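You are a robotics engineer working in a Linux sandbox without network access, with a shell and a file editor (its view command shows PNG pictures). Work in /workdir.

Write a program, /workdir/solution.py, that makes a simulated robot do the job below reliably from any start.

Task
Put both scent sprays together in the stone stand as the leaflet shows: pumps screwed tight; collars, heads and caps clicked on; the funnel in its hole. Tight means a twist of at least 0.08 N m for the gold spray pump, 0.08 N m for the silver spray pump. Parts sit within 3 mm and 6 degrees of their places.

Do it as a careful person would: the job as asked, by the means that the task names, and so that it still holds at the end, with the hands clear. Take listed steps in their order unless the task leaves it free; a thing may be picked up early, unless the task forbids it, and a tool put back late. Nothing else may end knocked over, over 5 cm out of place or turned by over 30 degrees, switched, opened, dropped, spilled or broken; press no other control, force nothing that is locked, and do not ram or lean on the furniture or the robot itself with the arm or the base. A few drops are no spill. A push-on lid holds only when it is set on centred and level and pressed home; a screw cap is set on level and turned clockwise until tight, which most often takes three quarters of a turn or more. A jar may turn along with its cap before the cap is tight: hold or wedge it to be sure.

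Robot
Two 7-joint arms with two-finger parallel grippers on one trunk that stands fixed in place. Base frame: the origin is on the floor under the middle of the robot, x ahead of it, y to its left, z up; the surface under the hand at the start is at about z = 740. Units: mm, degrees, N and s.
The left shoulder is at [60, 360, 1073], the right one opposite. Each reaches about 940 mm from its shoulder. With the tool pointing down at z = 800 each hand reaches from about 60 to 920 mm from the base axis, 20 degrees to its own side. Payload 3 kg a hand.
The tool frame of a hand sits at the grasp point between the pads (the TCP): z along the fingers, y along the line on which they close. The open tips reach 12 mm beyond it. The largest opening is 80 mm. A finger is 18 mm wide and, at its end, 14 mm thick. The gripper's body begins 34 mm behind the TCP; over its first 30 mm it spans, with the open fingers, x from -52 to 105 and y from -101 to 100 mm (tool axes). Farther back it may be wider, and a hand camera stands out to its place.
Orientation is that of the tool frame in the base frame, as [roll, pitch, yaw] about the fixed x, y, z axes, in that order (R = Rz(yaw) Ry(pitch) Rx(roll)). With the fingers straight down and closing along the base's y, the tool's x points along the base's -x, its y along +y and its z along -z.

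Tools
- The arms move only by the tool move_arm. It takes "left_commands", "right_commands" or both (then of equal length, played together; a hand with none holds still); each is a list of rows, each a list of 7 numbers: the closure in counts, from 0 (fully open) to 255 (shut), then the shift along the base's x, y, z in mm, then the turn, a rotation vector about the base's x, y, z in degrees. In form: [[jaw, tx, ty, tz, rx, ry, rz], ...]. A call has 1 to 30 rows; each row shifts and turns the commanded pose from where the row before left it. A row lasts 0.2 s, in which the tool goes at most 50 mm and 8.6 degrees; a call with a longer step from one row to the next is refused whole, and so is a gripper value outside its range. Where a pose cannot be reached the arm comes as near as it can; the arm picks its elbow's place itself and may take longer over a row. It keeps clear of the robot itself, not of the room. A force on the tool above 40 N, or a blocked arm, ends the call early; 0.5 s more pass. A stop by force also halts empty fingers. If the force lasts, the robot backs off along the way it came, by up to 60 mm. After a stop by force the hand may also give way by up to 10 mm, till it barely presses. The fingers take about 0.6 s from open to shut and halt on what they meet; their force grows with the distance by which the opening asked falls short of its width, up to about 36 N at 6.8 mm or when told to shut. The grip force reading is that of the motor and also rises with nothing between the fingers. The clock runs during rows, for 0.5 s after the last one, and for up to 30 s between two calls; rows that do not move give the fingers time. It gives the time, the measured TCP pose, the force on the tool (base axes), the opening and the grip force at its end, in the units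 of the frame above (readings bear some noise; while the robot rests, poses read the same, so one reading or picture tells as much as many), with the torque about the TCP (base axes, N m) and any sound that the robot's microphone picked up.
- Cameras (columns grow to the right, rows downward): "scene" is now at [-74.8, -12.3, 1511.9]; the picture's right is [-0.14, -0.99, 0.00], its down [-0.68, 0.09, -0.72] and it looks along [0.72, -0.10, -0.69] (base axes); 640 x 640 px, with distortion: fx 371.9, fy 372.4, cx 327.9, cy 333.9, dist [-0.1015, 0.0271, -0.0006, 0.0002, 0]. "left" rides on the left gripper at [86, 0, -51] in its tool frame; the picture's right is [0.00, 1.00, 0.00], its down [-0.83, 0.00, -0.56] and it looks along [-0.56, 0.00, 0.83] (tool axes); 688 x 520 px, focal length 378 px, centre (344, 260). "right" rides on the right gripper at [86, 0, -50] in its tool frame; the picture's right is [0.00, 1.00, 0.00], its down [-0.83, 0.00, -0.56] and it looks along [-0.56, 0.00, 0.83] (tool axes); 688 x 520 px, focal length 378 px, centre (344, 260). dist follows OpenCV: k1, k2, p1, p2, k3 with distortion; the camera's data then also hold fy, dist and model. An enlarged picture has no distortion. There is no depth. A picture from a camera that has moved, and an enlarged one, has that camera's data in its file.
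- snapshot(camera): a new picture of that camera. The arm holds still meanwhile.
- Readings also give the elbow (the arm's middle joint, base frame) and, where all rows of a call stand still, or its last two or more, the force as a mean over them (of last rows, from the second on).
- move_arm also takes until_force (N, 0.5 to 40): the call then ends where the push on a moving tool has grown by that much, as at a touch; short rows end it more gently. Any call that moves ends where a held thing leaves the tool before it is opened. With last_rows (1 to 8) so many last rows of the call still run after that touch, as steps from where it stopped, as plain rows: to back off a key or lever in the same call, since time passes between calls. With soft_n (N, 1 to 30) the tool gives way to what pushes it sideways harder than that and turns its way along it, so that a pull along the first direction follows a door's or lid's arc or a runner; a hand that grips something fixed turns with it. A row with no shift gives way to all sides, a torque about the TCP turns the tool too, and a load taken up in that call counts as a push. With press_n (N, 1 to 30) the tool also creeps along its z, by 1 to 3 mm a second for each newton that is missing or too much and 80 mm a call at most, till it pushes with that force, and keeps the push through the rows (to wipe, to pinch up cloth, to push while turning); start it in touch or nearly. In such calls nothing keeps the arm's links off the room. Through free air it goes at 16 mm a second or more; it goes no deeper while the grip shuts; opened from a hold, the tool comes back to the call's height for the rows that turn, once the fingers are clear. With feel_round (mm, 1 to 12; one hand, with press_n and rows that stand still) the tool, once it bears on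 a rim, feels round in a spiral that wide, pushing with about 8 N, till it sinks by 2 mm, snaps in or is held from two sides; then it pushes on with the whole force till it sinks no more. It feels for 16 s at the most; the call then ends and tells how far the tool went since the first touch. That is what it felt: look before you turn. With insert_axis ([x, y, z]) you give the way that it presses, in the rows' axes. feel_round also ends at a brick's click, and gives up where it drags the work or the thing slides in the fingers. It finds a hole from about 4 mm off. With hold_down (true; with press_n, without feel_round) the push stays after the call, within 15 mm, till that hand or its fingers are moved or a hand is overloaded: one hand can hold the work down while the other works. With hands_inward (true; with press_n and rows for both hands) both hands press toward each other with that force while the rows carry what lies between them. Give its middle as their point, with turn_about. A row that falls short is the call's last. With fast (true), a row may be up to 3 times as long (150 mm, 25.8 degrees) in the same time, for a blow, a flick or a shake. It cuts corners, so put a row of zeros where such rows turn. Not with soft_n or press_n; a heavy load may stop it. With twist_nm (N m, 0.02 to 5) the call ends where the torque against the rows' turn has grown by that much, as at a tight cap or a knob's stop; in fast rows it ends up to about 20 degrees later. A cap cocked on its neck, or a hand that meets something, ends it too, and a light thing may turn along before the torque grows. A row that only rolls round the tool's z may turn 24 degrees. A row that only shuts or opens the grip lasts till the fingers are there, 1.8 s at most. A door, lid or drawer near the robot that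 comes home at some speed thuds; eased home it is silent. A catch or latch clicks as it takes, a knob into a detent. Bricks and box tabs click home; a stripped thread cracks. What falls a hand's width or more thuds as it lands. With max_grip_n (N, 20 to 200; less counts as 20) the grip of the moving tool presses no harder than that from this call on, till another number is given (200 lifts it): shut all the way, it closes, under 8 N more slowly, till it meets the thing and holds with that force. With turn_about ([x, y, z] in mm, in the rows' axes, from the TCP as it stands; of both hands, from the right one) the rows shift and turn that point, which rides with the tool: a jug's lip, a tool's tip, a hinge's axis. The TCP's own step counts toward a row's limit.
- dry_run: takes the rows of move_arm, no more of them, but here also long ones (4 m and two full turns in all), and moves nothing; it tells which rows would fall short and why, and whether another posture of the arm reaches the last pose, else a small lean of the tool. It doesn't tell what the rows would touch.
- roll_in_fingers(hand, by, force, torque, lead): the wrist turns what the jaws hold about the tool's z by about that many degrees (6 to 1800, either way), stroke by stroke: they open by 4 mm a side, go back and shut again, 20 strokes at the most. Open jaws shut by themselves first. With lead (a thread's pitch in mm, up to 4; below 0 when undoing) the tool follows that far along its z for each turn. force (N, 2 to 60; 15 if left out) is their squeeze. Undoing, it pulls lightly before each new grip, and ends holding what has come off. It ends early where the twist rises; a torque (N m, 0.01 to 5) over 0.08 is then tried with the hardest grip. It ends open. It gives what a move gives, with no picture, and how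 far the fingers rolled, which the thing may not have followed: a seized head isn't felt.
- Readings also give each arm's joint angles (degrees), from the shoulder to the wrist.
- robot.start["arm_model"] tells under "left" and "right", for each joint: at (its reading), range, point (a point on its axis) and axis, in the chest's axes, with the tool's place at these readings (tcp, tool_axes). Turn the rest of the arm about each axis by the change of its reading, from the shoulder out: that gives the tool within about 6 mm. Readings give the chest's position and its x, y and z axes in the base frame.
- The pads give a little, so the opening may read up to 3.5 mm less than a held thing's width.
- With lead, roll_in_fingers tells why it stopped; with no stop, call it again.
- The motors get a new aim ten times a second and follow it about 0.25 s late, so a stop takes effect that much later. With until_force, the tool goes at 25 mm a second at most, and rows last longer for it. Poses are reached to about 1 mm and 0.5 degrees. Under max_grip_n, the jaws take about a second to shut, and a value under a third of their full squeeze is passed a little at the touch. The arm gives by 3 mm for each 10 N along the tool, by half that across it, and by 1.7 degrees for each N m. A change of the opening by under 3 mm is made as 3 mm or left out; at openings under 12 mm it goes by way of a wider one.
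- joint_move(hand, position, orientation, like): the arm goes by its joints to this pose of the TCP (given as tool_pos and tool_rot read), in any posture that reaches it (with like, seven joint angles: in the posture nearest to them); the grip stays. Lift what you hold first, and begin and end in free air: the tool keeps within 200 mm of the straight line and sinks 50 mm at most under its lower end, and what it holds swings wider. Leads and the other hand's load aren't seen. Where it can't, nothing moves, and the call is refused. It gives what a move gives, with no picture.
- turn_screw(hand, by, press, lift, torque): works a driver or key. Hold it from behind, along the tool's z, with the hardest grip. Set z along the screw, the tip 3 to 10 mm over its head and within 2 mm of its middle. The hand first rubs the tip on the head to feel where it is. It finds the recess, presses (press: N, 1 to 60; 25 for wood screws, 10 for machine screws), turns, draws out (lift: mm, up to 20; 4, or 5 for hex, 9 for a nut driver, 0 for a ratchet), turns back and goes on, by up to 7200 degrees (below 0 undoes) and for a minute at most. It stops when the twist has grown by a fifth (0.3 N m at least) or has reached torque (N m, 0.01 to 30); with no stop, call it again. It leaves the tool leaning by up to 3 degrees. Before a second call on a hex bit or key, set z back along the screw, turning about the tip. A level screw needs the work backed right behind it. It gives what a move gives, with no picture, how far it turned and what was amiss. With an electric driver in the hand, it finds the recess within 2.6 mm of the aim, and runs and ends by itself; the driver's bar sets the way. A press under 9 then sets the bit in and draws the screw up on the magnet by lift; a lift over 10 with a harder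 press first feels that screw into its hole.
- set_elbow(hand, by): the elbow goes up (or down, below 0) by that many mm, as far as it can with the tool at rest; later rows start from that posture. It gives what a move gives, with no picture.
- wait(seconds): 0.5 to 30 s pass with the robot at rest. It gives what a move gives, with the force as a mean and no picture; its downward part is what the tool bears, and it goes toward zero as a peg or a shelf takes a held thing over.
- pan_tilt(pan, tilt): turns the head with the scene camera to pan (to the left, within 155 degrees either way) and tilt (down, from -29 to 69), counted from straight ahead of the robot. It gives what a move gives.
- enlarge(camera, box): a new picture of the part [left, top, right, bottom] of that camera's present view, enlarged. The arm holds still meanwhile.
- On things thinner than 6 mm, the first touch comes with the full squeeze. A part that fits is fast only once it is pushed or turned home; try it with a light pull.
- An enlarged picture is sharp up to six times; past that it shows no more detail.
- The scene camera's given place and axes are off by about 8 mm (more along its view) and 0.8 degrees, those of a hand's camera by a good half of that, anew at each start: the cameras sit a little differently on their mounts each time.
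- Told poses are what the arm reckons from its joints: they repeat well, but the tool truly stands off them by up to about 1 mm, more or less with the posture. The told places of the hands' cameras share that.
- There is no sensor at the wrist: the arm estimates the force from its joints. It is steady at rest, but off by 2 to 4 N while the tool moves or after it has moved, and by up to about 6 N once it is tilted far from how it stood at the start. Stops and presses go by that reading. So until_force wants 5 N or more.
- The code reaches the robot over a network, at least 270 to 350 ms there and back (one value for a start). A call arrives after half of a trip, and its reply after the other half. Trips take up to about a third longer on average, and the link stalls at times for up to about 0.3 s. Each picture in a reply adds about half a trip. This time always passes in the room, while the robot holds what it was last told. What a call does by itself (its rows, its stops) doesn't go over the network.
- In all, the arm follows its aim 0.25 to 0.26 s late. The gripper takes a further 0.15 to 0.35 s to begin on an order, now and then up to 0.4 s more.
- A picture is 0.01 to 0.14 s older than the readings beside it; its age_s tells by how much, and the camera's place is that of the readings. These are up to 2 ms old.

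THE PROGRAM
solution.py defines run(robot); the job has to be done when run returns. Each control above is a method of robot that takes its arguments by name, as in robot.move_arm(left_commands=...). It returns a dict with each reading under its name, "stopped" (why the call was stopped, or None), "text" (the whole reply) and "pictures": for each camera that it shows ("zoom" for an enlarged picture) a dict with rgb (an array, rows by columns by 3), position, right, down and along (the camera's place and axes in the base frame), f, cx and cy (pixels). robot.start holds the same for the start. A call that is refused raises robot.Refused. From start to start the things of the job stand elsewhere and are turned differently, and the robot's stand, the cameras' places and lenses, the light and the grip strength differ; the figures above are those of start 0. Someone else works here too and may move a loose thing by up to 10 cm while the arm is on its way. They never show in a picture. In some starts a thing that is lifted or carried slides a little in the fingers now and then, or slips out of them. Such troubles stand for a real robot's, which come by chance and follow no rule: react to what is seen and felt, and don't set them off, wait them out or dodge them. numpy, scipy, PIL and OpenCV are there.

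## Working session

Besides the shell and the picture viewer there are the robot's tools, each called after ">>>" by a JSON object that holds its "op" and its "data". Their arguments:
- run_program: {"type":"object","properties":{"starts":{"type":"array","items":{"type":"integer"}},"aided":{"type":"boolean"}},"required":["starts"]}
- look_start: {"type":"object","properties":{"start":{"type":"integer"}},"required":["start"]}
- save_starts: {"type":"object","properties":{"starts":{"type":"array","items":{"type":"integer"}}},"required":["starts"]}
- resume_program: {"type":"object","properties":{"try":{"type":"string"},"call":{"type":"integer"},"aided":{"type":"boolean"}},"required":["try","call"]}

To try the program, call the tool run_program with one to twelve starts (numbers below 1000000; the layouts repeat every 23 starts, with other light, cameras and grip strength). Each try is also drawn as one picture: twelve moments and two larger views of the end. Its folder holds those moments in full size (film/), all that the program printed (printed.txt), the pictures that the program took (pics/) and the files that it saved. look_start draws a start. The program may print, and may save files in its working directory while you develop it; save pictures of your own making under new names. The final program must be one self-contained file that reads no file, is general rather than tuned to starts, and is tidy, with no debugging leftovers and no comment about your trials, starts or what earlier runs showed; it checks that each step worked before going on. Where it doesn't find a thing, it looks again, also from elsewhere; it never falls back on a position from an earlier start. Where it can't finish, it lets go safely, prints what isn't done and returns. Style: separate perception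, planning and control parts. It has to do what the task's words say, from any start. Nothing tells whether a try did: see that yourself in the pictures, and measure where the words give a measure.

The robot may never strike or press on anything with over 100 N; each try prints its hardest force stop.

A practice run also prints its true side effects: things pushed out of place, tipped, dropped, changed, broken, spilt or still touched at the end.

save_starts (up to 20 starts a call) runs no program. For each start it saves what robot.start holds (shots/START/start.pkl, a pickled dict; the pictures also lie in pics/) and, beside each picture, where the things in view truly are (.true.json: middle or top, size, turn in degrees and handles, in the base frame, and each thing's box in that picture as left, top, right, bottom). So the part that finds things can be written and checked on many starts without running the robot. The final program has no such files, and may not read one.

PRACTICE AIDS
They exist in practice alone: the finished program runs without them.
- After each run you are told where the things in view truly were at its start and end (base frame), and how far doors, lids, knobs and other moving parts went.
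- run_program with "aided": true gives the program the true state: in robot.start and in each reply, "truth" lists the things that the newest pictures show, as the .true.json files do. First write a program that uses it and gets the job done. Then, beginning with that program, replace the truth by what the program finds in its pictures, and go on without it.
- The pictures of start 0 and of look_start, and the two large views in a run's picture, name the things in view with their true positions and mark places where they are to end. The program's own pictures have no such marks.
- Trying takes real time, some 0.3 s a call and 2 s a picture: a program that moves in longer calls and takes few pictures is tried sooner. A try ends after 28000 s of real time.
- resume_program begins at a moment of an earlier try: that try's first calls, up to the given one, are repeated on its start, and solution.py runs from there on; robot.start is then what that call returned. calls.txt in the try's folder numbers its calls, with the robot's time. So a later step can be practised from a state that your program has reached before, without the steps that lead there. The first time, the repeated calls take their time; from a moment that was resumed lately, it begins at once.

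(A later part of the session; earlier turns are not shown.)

View /workdir/tmp/m.png

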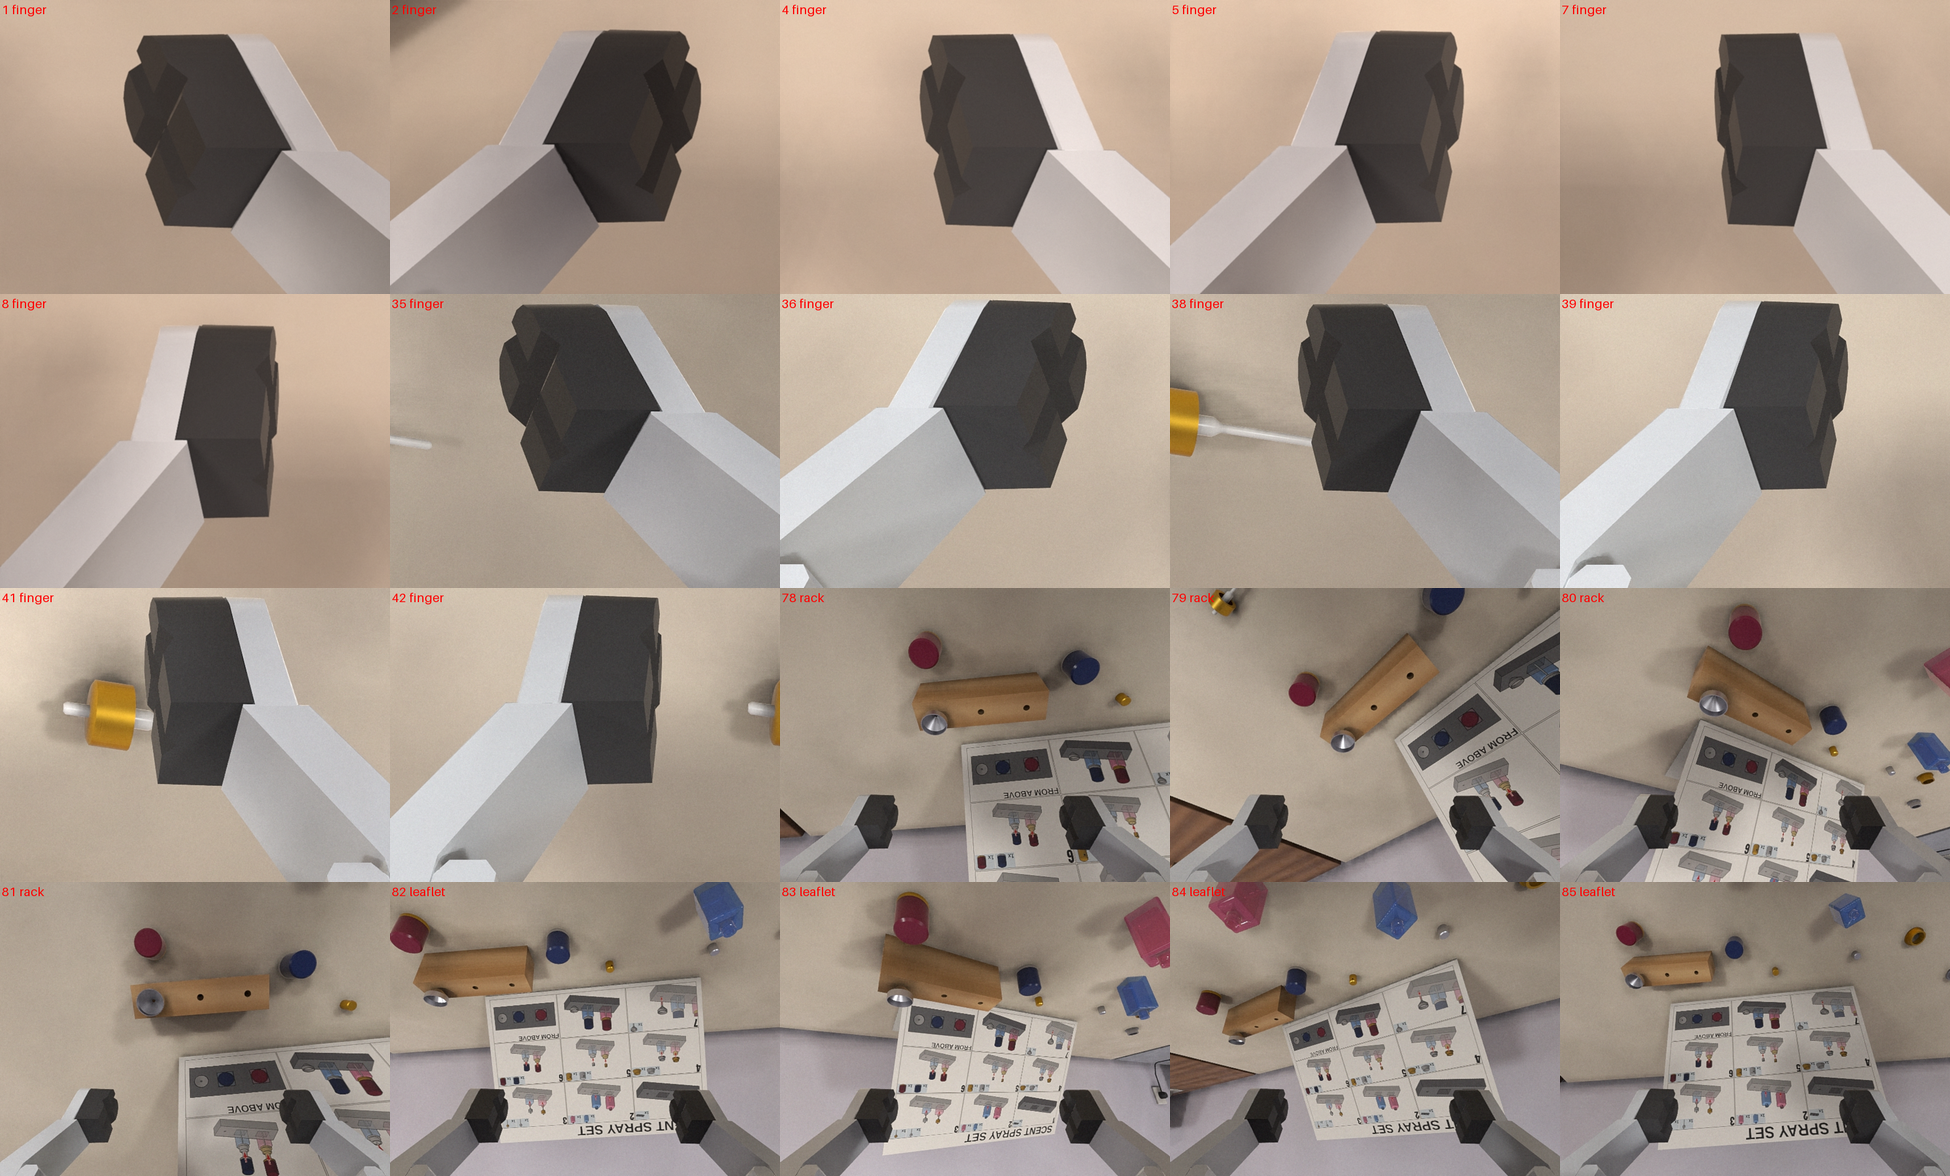

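```bash
cd /workdir && ls && cat src/00_head.py src/10_shapes.py
```

```text
build.py
dev
dv.py
lg.sh
lib.py
mk.sh
mont.py
pics
runs
shots
show.py
solution.py
src
start0
tmp
"""Puts two scent sprays together in their stone stand, as the leaflet shows.

The file has five parts:
  1. Shapes      what the things and the hand look like
  2. Perception  finds things in pictures by fitting these shapes to edges
  3. Planning    chooses arm, grip and way so that nothing is hit
  4. Control     moves the arms
  5. The job     the steps of the leaflet, each of them checked

Lengths are in mm and angles in degrees. A pose is a 4 x 4 matrix.
"""
import itertools
import math
from dataclasses import dataclass

import cv2
import numpy as np
from scipy.optimize import least_squares
from scipy.spatial import ConvexHull
from scipy.spatial.transform import Rotation


# =============================================================================
# 1. Shapes
# =============================================================================

UP = np.array([0.0, 0.0, 1.0])


def pose(position=(0, 0, 0), rotation=None):
    matrix = np.eye(4)
    matrix[:3, 3] = position
    if rotation is not None:
        matrix[:3, :3] = rotation
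    return matrix


def turn(vector):
    """The rotation matrix of a rotation vector."""
    return cv2.Rodrigues(np.radians(np.asarray(vector, float)))[0]


def turn_between(start, end):
    """The rotation vector that takes one orientation to another."""
    return Rotation.from_matrix(end[:3, :3] @ start[:3, :3].T).as_rotvec(degrees=True)


def spun(angle):
    return pose(rotation=turn([0, 0, angle]))


def nudged(matrix, change):
    """A pose shifted by change[:3] and turned about its origin by change[3:]."""
    return pose(matrix[:3, 3] + change[:3], turn(change[3:]) @ matrix[:3, :3])


def inverse(matrix):
    back = matrix[:3, :3].T
    return pose(-back @ matrix[:3, 3], back)


def apply(matrix, points):
    return np.asarray(points, float) @ matrix[:3, :3].T + matrix[:3, 3]


def heading(vector):
    return math.degrees(math.atan2(vector[1], vector[0]))


def lean_of(matrix):
    """How far a thing's axis is from upright."""
    return math.degrees(math.acos(np.clip(matrix[2, 2], -1, 1)))


def wrapped(angle, period=360):
    return (angle + period / 2) % period - period / 2


def ring(radius, z, count=48, x=0.0):
    angles = np.linspace(0, 2 * np.pi, count, endpoint=False)
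    return np.column_stack([x + radius * np.cos(angles), radius * np.sin(angles), np.full(count, z)])


def along_line(start, end, spacing):
    """Evenly spaced points of a line, and its direction at each of them."""
    start, end = np.asarray(start, float), np.asarray(end, float)
    length = np.linalg.norm(end - start)
    count = max(1, round(length / spacing))
    shares = (np.arange(count) + 0.5) / count
    return start + shares[:, None] * (end - start), np.tile((end - start) / length, (count, 1))


class Piece:
    """A convex solid, given by its corners."""

    def __init__(self, corners):
        self.hull = ConvexHull(corners)
        self.corners = self.hull.points[self.hull.vertices]
        self.planes = np.unique(self.hull.equations.round(5), axis=0)

    def edges(self):
        """Each edge: its two ends and the normals of the faces that meet there."""
        normals = self.hull.equations[:, :3]
        for face, (corners, others) in enumerate(zip(self.hull.simplices, self.hull.neighbors)):
            for k, other in enumerate(others):
                if face < other and normals[face] @ normals[other] < 0.99999:
                    yield *self.hull.points[np.delete(corners, k)], normals[face], normals[other]

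    def hides(self, points, eye, margin):
        """Whether the piece, grown by a margin, lies between the points and the eye."""
        at_point = points @ self.planes[:, :3].T + self.planes[:, 3] - margin
        rate = self.planes[:, :3] @ eye + self.planes[:, 3] - margin - at_point
        crossing = -at_point / np.where(np.abs(rate) < 1e-9, 1e-9, rate)
        enter = np.where(rate <= -1e-9, crossing, 0).max(axis=1)
        leave = np.where(rate > -1e-9, crossing, 1).min(axis=1)
        return np.maximum(enter, 0) < np.minimum(leave, 1)


def lathe(*profile):
    """A round piece from its (radius, height) pairs."""
    return Piece(np.vstack([ring(radius, z) for radius, z in profile]))


def block(xs, ys, zs, rounding=0.0):
    low, high = np.array([xs, ys, zs], float).T
    corners = np.array(list(itertools.product(*zip(low + rounding, high - rounding))))
    if rounding:
        ways = np.array([way for way in itertools.product((-1, 0, 1), repeat=3) if any(way)], float)
        ways /= np.linalg.norm(ways, axis=1, keepdims=True)
        corners = (corners[:, None] + rounding * ways).reshape(-1, 3)
    return Piece(corners)


def loop(points, normal):
    """A closed line drawn on a flat face."""
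    return [(a, b, normal) for a, b in zip(points, np.roll(points, -1, axis=0))]


def rectangle(xs, ys, z):
    return np.array([[xs[0], ys[0], z], [xs[1], ys[0], z], [xs[1], ys[1], z], [xs[0], ys[1], z]])


class Shape:
    """Convex pieces and the lines on their faces, as points that may show as edges."""

    def __init__(self, pieces, lines=(), spacing=1.5):
        self.pieces = pieces
        self.corners = np.vstack([piece.corners for piece in pieces]) if pieces else np.zeros((0, 3))
        edges = [(*edge, edge[2] @ edge[3] < 0.68) for piece in pieces for edge in piece.edges()]
        edges += [(a, b, normal, normal, True) for a, b, normal in lines]
        samples = []
        for a, b, normal, other_normal, sharp in edges:
            if np.linalg.norm(np.subtract(b, a)) > 0.15 * spacing:
                samples += [(p, t, normal, other_normal, sharp) for p, t in zip(*along_line(a, b, spacing))]
        self.points, self.tangents, self.normals, self.other_normals, self.sharp = (
            np.array(column) for column in zip(*samples))

    def visible(self, eye):
        """The indices of the edge points that show from an eye (in the shape's frame)."""
        rays = eye - self.points
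        rays /= np.linalg.norm(rays, axis=1, keepdims=True)
        one, other = (rays * self.normals).sum(axis=1), (rays * self.other_normals).sum(axis=1)
        index = np.flatnonzero((one * other < 0) | ((np.minimum(one, other) > 0.12) & self.sharp))
        return index[~self.hides(self.points[index], eye, -0.15)]

    def hides(self, points, eye, margin):
        hidden = np.zeros(len(points), bool)
        for piece in self.pieces:
            hidden |= piece.hides(points, eye, margin)
        return hidden


# Each thing's frame has its origin in the middle of its foot, with z up its axis.
POCKET_PLACES = (-52.0, 18.0)
POCKET_WIDTH, POCKET_FLOOR = 35.6, 8.0
HOLE_PLACE, STAND_HEIGHT = 70.0, 26.0

STAND = Shape(
    [block((-95, 95), (-36, 36), (0, STAND_HEIGHT))],
    [line for x in POCKET_PLACES
     for line in loop(rectangle(x + np.array([-0.5, 0.5]) * POCKET_WIDTH,
                                np.array([-0.5, 0.5]) * POCKET_WIDTH, STAND_HEIGHT), UP)]
    + loop(ring(3.6, STAND_HEIGHT, 16, HOLE_PLACE), UP), spacing=3)
FLACON = Shape([block((-17, 17), (-17, 17), (0, 62), rounding=2), lathe((7.5, 62), (7.5, 74))], spacing=2)
PUMP = Shape([lathe((1.3, 0), (1.3, 39)), lathe((1.3, 39), (3.2, 43), (3.2, 51)),
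              lathe((10.5, 51), (10.5, 64), (9.5, 65)), lathe((2, 65), (2, 73))])
COLLAR = Shape([lathe((17, 0), (17, 3)), lathe((13.5, 3), (13.5, 15))],
               loop(ring(11, 15), UP) + loop(ring(11, 0), -UP))
HEAD = Shape([lathe((7, 0), (7, 15), (6, 16))], loop(ring(2.3, 0, 16), -UP), spacing=1)
CAP = Shape([lathe((17, 0), (17, 35.2), (15.2, 37))], loop(ring(14, 0), -UP))
FUNNEL = Shape([lathe((3, 0), (3, 15)), lathe((3, 15), (15, 27), (15, 36))])
```

```bash
cd /workdir && cat src/20_fit.py && cat dv.py build.py mont.py show.py dev/xlib.py && cat tmp/c.py
```

```text
# =============================================================================
# 2. Perception
# =============================================================================

# Brightness and two colour differences; colour tells an outline from a shadow.
CHANNELS = np.array([[0.25, 0.35, 0.25], [1.2, -1.2, 0.0], [0.8, 0.8, -1.6]], np.float32)


class View:
    """A pinhole picture. 'covers' lists the (shape, pose) pairs that hide what is behind them."""

    def __init__(self, picture, camera, covers=()):
        self.rgb = picture["rgb"]
        self.focal = picture["f"]
        self.centre = np.array([picture["cx"], picture["cy"]]) - 0.5
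        self.size = np.array(self.rgb.shape[1::-1])
        self.camera = camera
        self.eye = camera[:3, 3]
        self.covers = list(covers)
        self._slopes = {}

    def pixels(self, points):
        """Where points given in the camera's frame show."""
        return self.centre + self.focal * points[..., :2] / np.maximum(points[..., 2:], 1)

    def project(self, points):
        return self.pixels(apply(inverse(self.camera), points))

    def on_level(self, pixels, z):
        """The points at height z that show at these pixels."""
        flat = (np.asarray(pixels, float) - self.centre) / self.focal
        rays = np.concatenate([flat, np.ones_like(flat[..., :1])], axis=-1) @ self.camera[:3, :3].T
        return self.eye + rays * (z - self.eye[2]) / np.minimum(rays[..., 2:], -1e-3)

    def scale_at(self, point):
        """Pixels to the mm at a point."""
        return self.focal / max((point - self.eye) @ self.camera[:3, 2], 1)

    def contains(self, pixels, border=3):
        return ((pixels > border) & (pixels < self.size - 1 - border)).all(axis=-1)

    def slopes(self, blur):
        """The picture's contrast across x and across y, channel by channel."""
        blur = 2 ** (round(2 * math.log2(max(blur, 1.0))) / 2)
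        if blur not in self._slopes:
            level = np.log(cv2.GaussianBlur(self.rgb.astype(np.float32), (0, 0), blur) + 25) @ CHANNELS.T
            self._slopes[blur] = [cv2.Sobel(level, cv2.CV_32F, dx, 1 - dx) * (blur * 0.31) for dx in (1, 0)]
        return self._slopes[blur]

    def contrast(self, pixels, normals, blur):
        """The contrast across and along lines that pass these pixels (rows by columns by 2)."""
        maps = pixels.astype(np.float32)
        gx, gy = (cv2.remap(slope, maps, None, cv2.INTER_LINEAR) for slope in self.slopes(blur))
        nx, ny = normals[..., :1].astype(np.float32), normals[..., 1:].astype(np.float32)
        return np.linalg.norm(gx * nx + gy * ny, axis=-1), np.linalg.norm(gy * nx - gx * ny, axis=-1)

    def edges(self, shape, place, margin=1.0):
        """A shape's visible edge points (own frame), their pixels and their normals in the picture."""
        index = shape.visible(apply(inverse(place), self.eye))
        points = apply(place, shape.points[index])
        pixels = self.project(points)
        ways = self.project(points + shape.tangents[index] @ place[:3, :3].T) - pixels
        lengths = np.linalg.norm(ways, axis=1)
        keep = self.contains(pixels) & (lengths > 0.25 * self.scale_at(place[:3, 3]))
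        for cover, cover_place in self.covers:
            back = inverse(cover_place)
            keep[keep] = ~cover.hides(apply(back, points[keep]), apply(back, self.eye), margin)
        normals = ways[keep, ::-1] * [1, -1] / lengths[keep, None]
        return shape.points[index[keep]], pixels[keep], normals

    def silhouette(self, shape, place, grow=0.0):
        mask = np.zeros(self.rgb.shape[:2], np.uint8)
        for piece in shape.pieces:
            corners = np.clip(self.project(apply(place, piece.corners)), -9000, 9000)
            outline = cv2.convexHull(corners.round().astype(np.int32))
            cv2.fillConvexPoly(mask, outline, 1)
            if grow:
                cv2.polylines(mask, [outline], True, 1, 1 + round(2 * grow * self.scale_at(place[:3, 3])))
        return mask > 0


def edge_quality(across, along):
    """Near 1 for a clear edge that runs the expected way, near 0 for none."""
    return np.maximum(across - along, 0) / (across + 0.05)


def match_edges(view, shape, place, reach):
    """Looks across each edge of a shape for the picture's edge, up to 'reach' mm away."""
    points, pixels, normals = view.edges(shape, place, margin=reach + 0.5)
    if not len(points):
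        return points, pixels, normals, np.zeros(0)
    span = max(reach * view.scale_at(place[:3, 3]), 2.0)
    steps = np.linspace(-span, span, 25)
    across, along = view.contrast(pixels[:, None] + steps[:, None] * normals[:, None], normals[:, None], span / 6)
    peaks = (across[:, 1:-1] >= across[:, :-2]) & (across[:, 1:-1] > across[:, 2:])
    quality = edge_quality(across, along)[:, 1:-1] * peaks
    best = (quality * across[:, 1:-1] ** 0.3 * np.exp(-0.8 * (steps[1:-1] / span) ** 2)).argmax(axis=1)
    rows = np.arange(len(points))
    before, at, after = (across[rows, best + k] for k in range(3))
    shift = np.clip(0.5 * (before - after) / np.minimum(before - 2 * at + after, -1e-9), -0.5, 0.5)
    offsets = steps[best + 1] + shift * (steps[1] - steps[0])
    return points, pixels + offsets[:, None] * normals, normals, quality[rows, best]


def fit(sightings, spread, reaches, start=None):
    """Finds the unknowns with which shapes fall on the pictures' edges.

    A sighting is (view, shape, place), where place(unknowns) is the shape's pose.
    'spread' tells how far from zero each unknown is expected.
    """
    spread = np.asarray(spread, float)
    unknowns = np.zeros(len(spread)) if start is None else np.array(start, float)
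    for reach in reaches:
        matches = [match_edges(view, shape, place(unknowns), reach) for view, shape, place in sightings]
        weights = np.concatenate([match[3] for match in matches])
        scales = [view.scale_at(place(unknowns)[:3, 3]) for view, _, place in sightings]
        slacks = [max(reach * scale / 4, 0.5) for scale in scales]

        def misses(values):
            return np.concatenate([
                ((view.project(apply(place(values), points)) - found) * normals).sum(axis=1) / slack
                for (view, _, place), (points, found, normals, _), slack in zip(sightings, matches, slacks)])

        slopes = np.column_stack([misses(unknowns + step) for step in 0.01 * np.eye(len(spread))])
        miss = misses(unknowns)
        slopes = (slopes - miss[:, None]) / 0.01
        change = np.zeros(len(spread))
        for softness in (4, 2, 1, 1, 1):
            trust = 0.3 * weights / (1 + ((miss + slopes @ change) / softness) ** 2)
            normal = slopes.T @ (trust[:, None] * slopes) + np.diag(spread ** -2)
            change = -np.linalg.solve(normal, slopes.T @ (trust * miss) + unknowns / spread ** 2)
        unknowns = unknowns + change
    return unknowns


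def edge_score(view, shape, place, tolerance=0.3):
    """The share of a shape's edges that the picture shows, from 0 to 1."""
    _, pixels, normals = view.edges(shape, place)
    if len(pixels) < 10:
        return 0.0
    span = max(tolerance * view.scale_at(place[:3, 3]), 0.8)
    probes = pixels[:, None] + np.linspace(-span, span, 5)[:, None] * normals[:, None]
    return float(edge_quality(*view.contrast(probes, normals[:, None], span / 1.5)).max(axis=1).mean())


from lib import *
import lib, pickle, glob
from PIL import Image, ImageDraw
from mont import mont
np.set_printoptions(precision=2,suppress=True,linewidth=170)
def told(p): 
    return pose(p['position'],Rotation.from_matrix(np.array([p['right'],p['down'],p['along']]).T).as_matrix())
def toolpose(st,h): return pose(st[h+'_tool_pos'],Rotation.from_euler('xyz',st[h+'_tool_rot'],degrees=True).as_matrix())
def overlay(v,items,text='',crop=None):
    im=Image.fromarray(v.rgb.copy()); d=ImageDraw.Draw(im); allp=[]
    for sh,pl in items:
        _,px,_=v.edges(sh,pl); allp.append(px)
        for u,w in px: d.rectangle([u-.5,w-.5,u+.5,w+.5],fill=(0,255,0))
    if crop and allp and len(np.vstack(allp)):
        a=np.vstack(allp); c=(a.min(0)+a.max(0))/2; r=(a.max(0)-a.min(0)).max()/2*crop+5; im=im.crop((c[0]-r,c[1]-r,c[0]+r,c[1]+r)).resize((400,400),Image.BICUBIC); d=ImageDraw.Draw(im)
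    d.text((3,3),text,fill=(255,0,0),font_size=20); return im
import glob,sys
src=''.join(open(f).read() for f in sorted(glob.glob('/workdir/src/*.py')))
open('/workdir/lib.py','w').write(src)
extra=''.join(open('/workdir/dev/'+f).read() for f in sys.argv[1:])
open('/workdir/solution.py','w').write(src+extra)
import sys
from PIL import Image, ImageDraw
def mont(files,out,cols=3,w=600,label=True):
    ims=[Image.open(f).convert('RGB') if isinstance(f,str) else f for f in files]
    ims=[i.resize((w,int(i.height*w/i.width)),Image.LANCZOS) for i in ims]
    h=max(i.height for i in ims); rows=(len(ims)+cols-1)//cols
    M=Image.new('RGB',(w*cols,h*rows))
    for k,i in enumerate(ims):
        if label and isinstance(files[k],str): ImageDraw.Draw(i).text((3,3),'/'.join(files[k].split('/')[-3:]),fill=(255,255,0))
        M.paste(i,((k%cols)*w,(k//cols)*h))
    M.save(out)
if __name__=='__main__':
    mont(sys.argv[4:],sys.argv[1],int(sys.argv[2]),int(sys.argv[3]))
import sys,pickle,glob,re
from PIL import Image, ImageDraw
from mont import mont
d=sys.argv[1] if sys.argv[1]!='-' else sorted(glob.glob('runs/*'))[-1]
S=pickle.load(open(d+'/shots.pkl','rb')); ims=[]
for i,p in enumerate(S):
    if re.search(sys.argv[2],p['tag']):
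        im=Image.fromarray(p['rgb']); ImageDraw.Draw(im).text((3,3),f"{i} {p['tag']}",fill=(255,0,0),font_size=22); ims.append(im)
mont(ims,'tmp/m.png',int(sys.argv[3]),int(sys.argv[4]))
import numpy as np, pickle, time, math
from scipy.spatial.transform import Rotation as Rot
_log=open('log.txt','w')
def log(*a):
    print(*a,file=_log,flush=True)
def rz(d): return Rot.from_euler('z',d,degrees=True).as_matrix()
def ry(d): return Rot.from_euler('y',d,degrees=True).as_matrix()
def rx(d): return Rot.from_euler('x',d,degrees=True).as_matrix()
DOWN=np.diag([-1.,1,-1])
def tool(yaw,tilt=0,side=0):
    "yaw 0: camera on the robot's side; tilt>0: fingers point outward (camera goes down)"
    return rz(yaw)@ry(-tilt)@rx(side)@DOWN
class X:
    def __init__(s,robot):
        if 'time' not in robot.start: robot.start=dict(robot.wait(seconds=.5))
        s.r=robot; s.last=robot.start; s.jaw={h:int(round((80-robot.start[h+'_gripper_width'])/80*255)) if robot.start[h+'_grip_force']<5 else 255 for h in('left','right')}; s.cmd={h:s.pose(h) for h in('left','right')}; s.shots=[]; s.truth=robot.start.get('truth')
    def pose(s,h):
        return np.array(s.last[h+'_tool_pos']),Rot.from_euler('xyz',s.last[h+'_tool_rot'],degrees=True).as_matrix()
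    def call(s,name,tag='',**k):
        r=getattr(s.r,name)(**k)
        if 'truth' in r and r['truth']: s.truth=r['truth']
        if 'time' in r:
            s.last=r
            std=('tool_pos','tool_rot','contact_force','moment','gripper_width','grip_force','joint angles','elbow','mean force','chest position','chest axes','pan, tilt','time','text','pictures','truth','stopped',' hand)',"tool's z of")
            hs=[h for h in('left','right') if h+'_commands' in k or k.get('hand')==h] or ['left','right']
            log(f"[{r['time']}] {name} {tag}",*[f"{h[0]}: p{r[h+'_tool_pos']} r{r[h+'_tool_rot']} F{r[h+'_contact_force']} M{r[h+'_moment']} w{r[h+'_gripper_width']} g{r[h+'_grip_force']}" for h in hs],'STOP '+str(r['stopped']).replace('the force on the tool changed by as much as was asked','UF') if r['stopped'] else '',{a:b for a,b in r.items() if not a.endswith(std)} or '')
        return r
    def rows(s,h,p,R=None,step=40,astep=8):
        p0,R0=s.cmd[h]
        d=np.asarray(p,float)-p0; w=np.zeros(3) if R is None else Rot.from_matrix(R@R0.T).as_rotvec(degrees=True)
        n=int(max(1,math.ceil(np.linalg.norm(d)/step),math.ceil(np.linalg.norm(w)/astep)))
        return [[s.jaw[h],*(d/n).tolist(),*(w/n).tolist()]]*n
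    def go(s,h,p,R=None,step=40,tag='',**k):
        rows=s.rows(h,p,R,step)
        for i in range(0,len(rows),30):
            r=s.call('move_arm',tag,**{h+'_commands':rows[i:i+30]},**k)
            if r['stopped']: break
        s.cmd[h]=s.pose(h) if r['stopped'] or 'press_n' in k else (np.array(p,float),s.cmd[h][1] if R is None else R)
        return r
    def settle(s,h,p,R,n=3,tol=.25):
        for i in range(n):
            m,Rm=s.pose(h); e=np.array(p)-m; w=Rot.from_matrix(R@Rm.T).as_rotvec(degrees=True)
            if np.abs(e).max()<tol and np.abs(w).max()<.25: break
            s.go(h,s.cmd[h][0]+e,Rot.from_rotvec(w,degrees=True).as_matrix()@s.cmd[h][1],tag='settle')
    def still(s,h,n=1,tag='',**k):
        r=s.call('move_arm',tag,**{h+'_commands':[[s.jaw[h],0,0,0,0,0,0]]*n},**k)
        if k: s.cmd[h]=s.pose(h)
        return r
    def by(s,h,d,step=40,**k): return s.go(h,s.cmd[h][0]+np.array(d,float),None,step,**k)
    def grip(s,h,mm,**k):
        s.jaw[h]=int(round(np.clip((80-mm)/80*255,0,255)))
        return s.call('move_arm','grip',**{h+'_commands':[[s.jaw[h],0,0,0,0,0,0]]},**k)
    def shot(s,cam,tag,box=None):
        r=s.call('snapshot',camera=cam) if box is None else s.call('enlarge',camera=cam,box=[int(round(b)) for b in box])
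        p=dict(r['pictures'][cam if box is None else 'zoom']); p.update(tag=tag,cam=cam,state={k:v for k,v in s.last.items() if k not in('pictures','text','arm_model')},truth=r.get('truth'))
        s.shots.append(p); return p
    def zoom_at(s,h,pt,mm,tag):
        p,R=s.pose(h); c=p+R@np.array([86,0,-51.]); A=np.array([[0,1,0],[-.827,0,-.563],[-.563,0,.827]])@R.T
        q=A@(np.array(pt)-c); u,v=344+378*q[0]/q[2],260+378*q[1]/q[2]; r=max(378*mm/2/q[2],44)
        return s.shot(h,tag,[max(0,u-r*1.323),max(0,v-r),min(688,u+r*1.323),min(520,v+r)])
    def save(s): pickle.dump(s.shots,open('shots.pkl','wb'))
    def thing(s,n,truth=None): return [t for t in (truth or s.truth) if t['name']==n][0]
def tr(x,n):
    t=[t for t in x.truth if t['name']==n]
    log('   truth',n,(t[0]['centre'],t[0]['yaw'],t[0]['tilt'],t[0]['foot_top_z'],{k:v for k,v in t[0].items() if k not in('name','centre','yaw','tilt','foot_top_z','size')}) if t else None)
def scene_at(x,pt,tag,r=30):
    p=x.r.start['pictures'].get('scene') if 'pictures' in x.r.start else None
    if p is None: p=x.shot('scene','sc')
    q=np.array([p['right'],p['down'],p['along']])@(np.array(pt)-p['position']); u,v=p['cx']+p['f']*q[0]/q[2],p['cy']+p['f']*q[1]/q[2]
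    return x.shot('scene',tag,[u-r,v-r,u+r,v+r])
A0=np.array([458,128])+np.array([np.cos(np.radians(124)),np.sin(np.radians(124))])*-52
B0=np.array([458,128])+np.array([np.cos(np.radians(124)),np.sin(np.radians(124))])*18
H0=np.array([458,128])+np.array([np.cos(np.radians(124)),np.sin(np.radians(124))])*70
def fresh(x,h,n):
    x.shot(h,'look')
    t=[t for t in x.truth if t['name']==n]
    if not t: x.shot('scene','look'); t=[t for t in x.truth if t['name']==n]
    return t[0]
def pick(x,h,n,yaw,z,w,zc=890):
    for i in range(3):
        x.grip(h,w+20); t=fresh(x,h,n); p=t['centre']
        x.go(h,[*p[:2],zc],tool(yaw)); x.go(h,[*p[:2],z+25],tool(yaw)); t=fresh(x,h,n); p=t['centre']
        if t['tilt']>5: raise RuntimeError('fallen')
        x.go(h,[*p[:2],z],tool(yaw),step=10); x.grip(h,0)
        if x.last[h+'_gripper_width']>5 and not x.go(h,[*p[:2],zc],tool(yaw))['stopped']: return
        x.go(h,[*p[:2],zc],tool(yaw))
import sys; sys.path.insert(0,'.')
from dv import *
S=pickle.load(open('runs/004_start0/shots.pkl','rb'))
T={t['name']:t for t in S[0]['truth']}
T0=pickle.load(open('shots/0/start.pkl','rb')); import json
T={t['name']:t for t in json.load(open('shots/0/pics/000_scene.true.json'))['things']}
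ims=[]
for i,p in enumerate(S[:40]):
    if not p['tag'].endswith('_z'): continue
    n,sh={'stand':('stone stand',STAND),'collar':('gold collar',COLLAR),'flacon':('blue flacon',FLACON),'pump':('gold spray pump',PUMP),'funnel':('little funnel',FUNNEL),'cap':('blue flacon cap',CAP),'head':('gold spray head',HEAD)}[p['tag'][:-2]]
    t=T[n]; P=pose([*t['centre'][:2],t['foot_top_z'][0]],turn([0,0,t['yaw']]))
    if sh is PUMP: P=pose([*t['centre'][:2],750.5],turn([0,0,81])@turn([0,-90,0]))@pose([0,0,-36.5])
    v=View(p,told(p)); pl=lambda x:nudged(P,x)
    x=fit([(v,sh,pl)],[5,5,.5,.1,.1,3],[6,4,3,2]); x=fit([(v,sh,pl)],[5,5,5,1,1,3],[2,1,.6,.4,.3],x)
    print(i,n,x,round(edge_score(v,sh,pl(x)),2))
    ims.append(overlay(v,[(sh,pl(x))],str(i),1.1))
mont(ims,'tmp/m.png',5,395)
```

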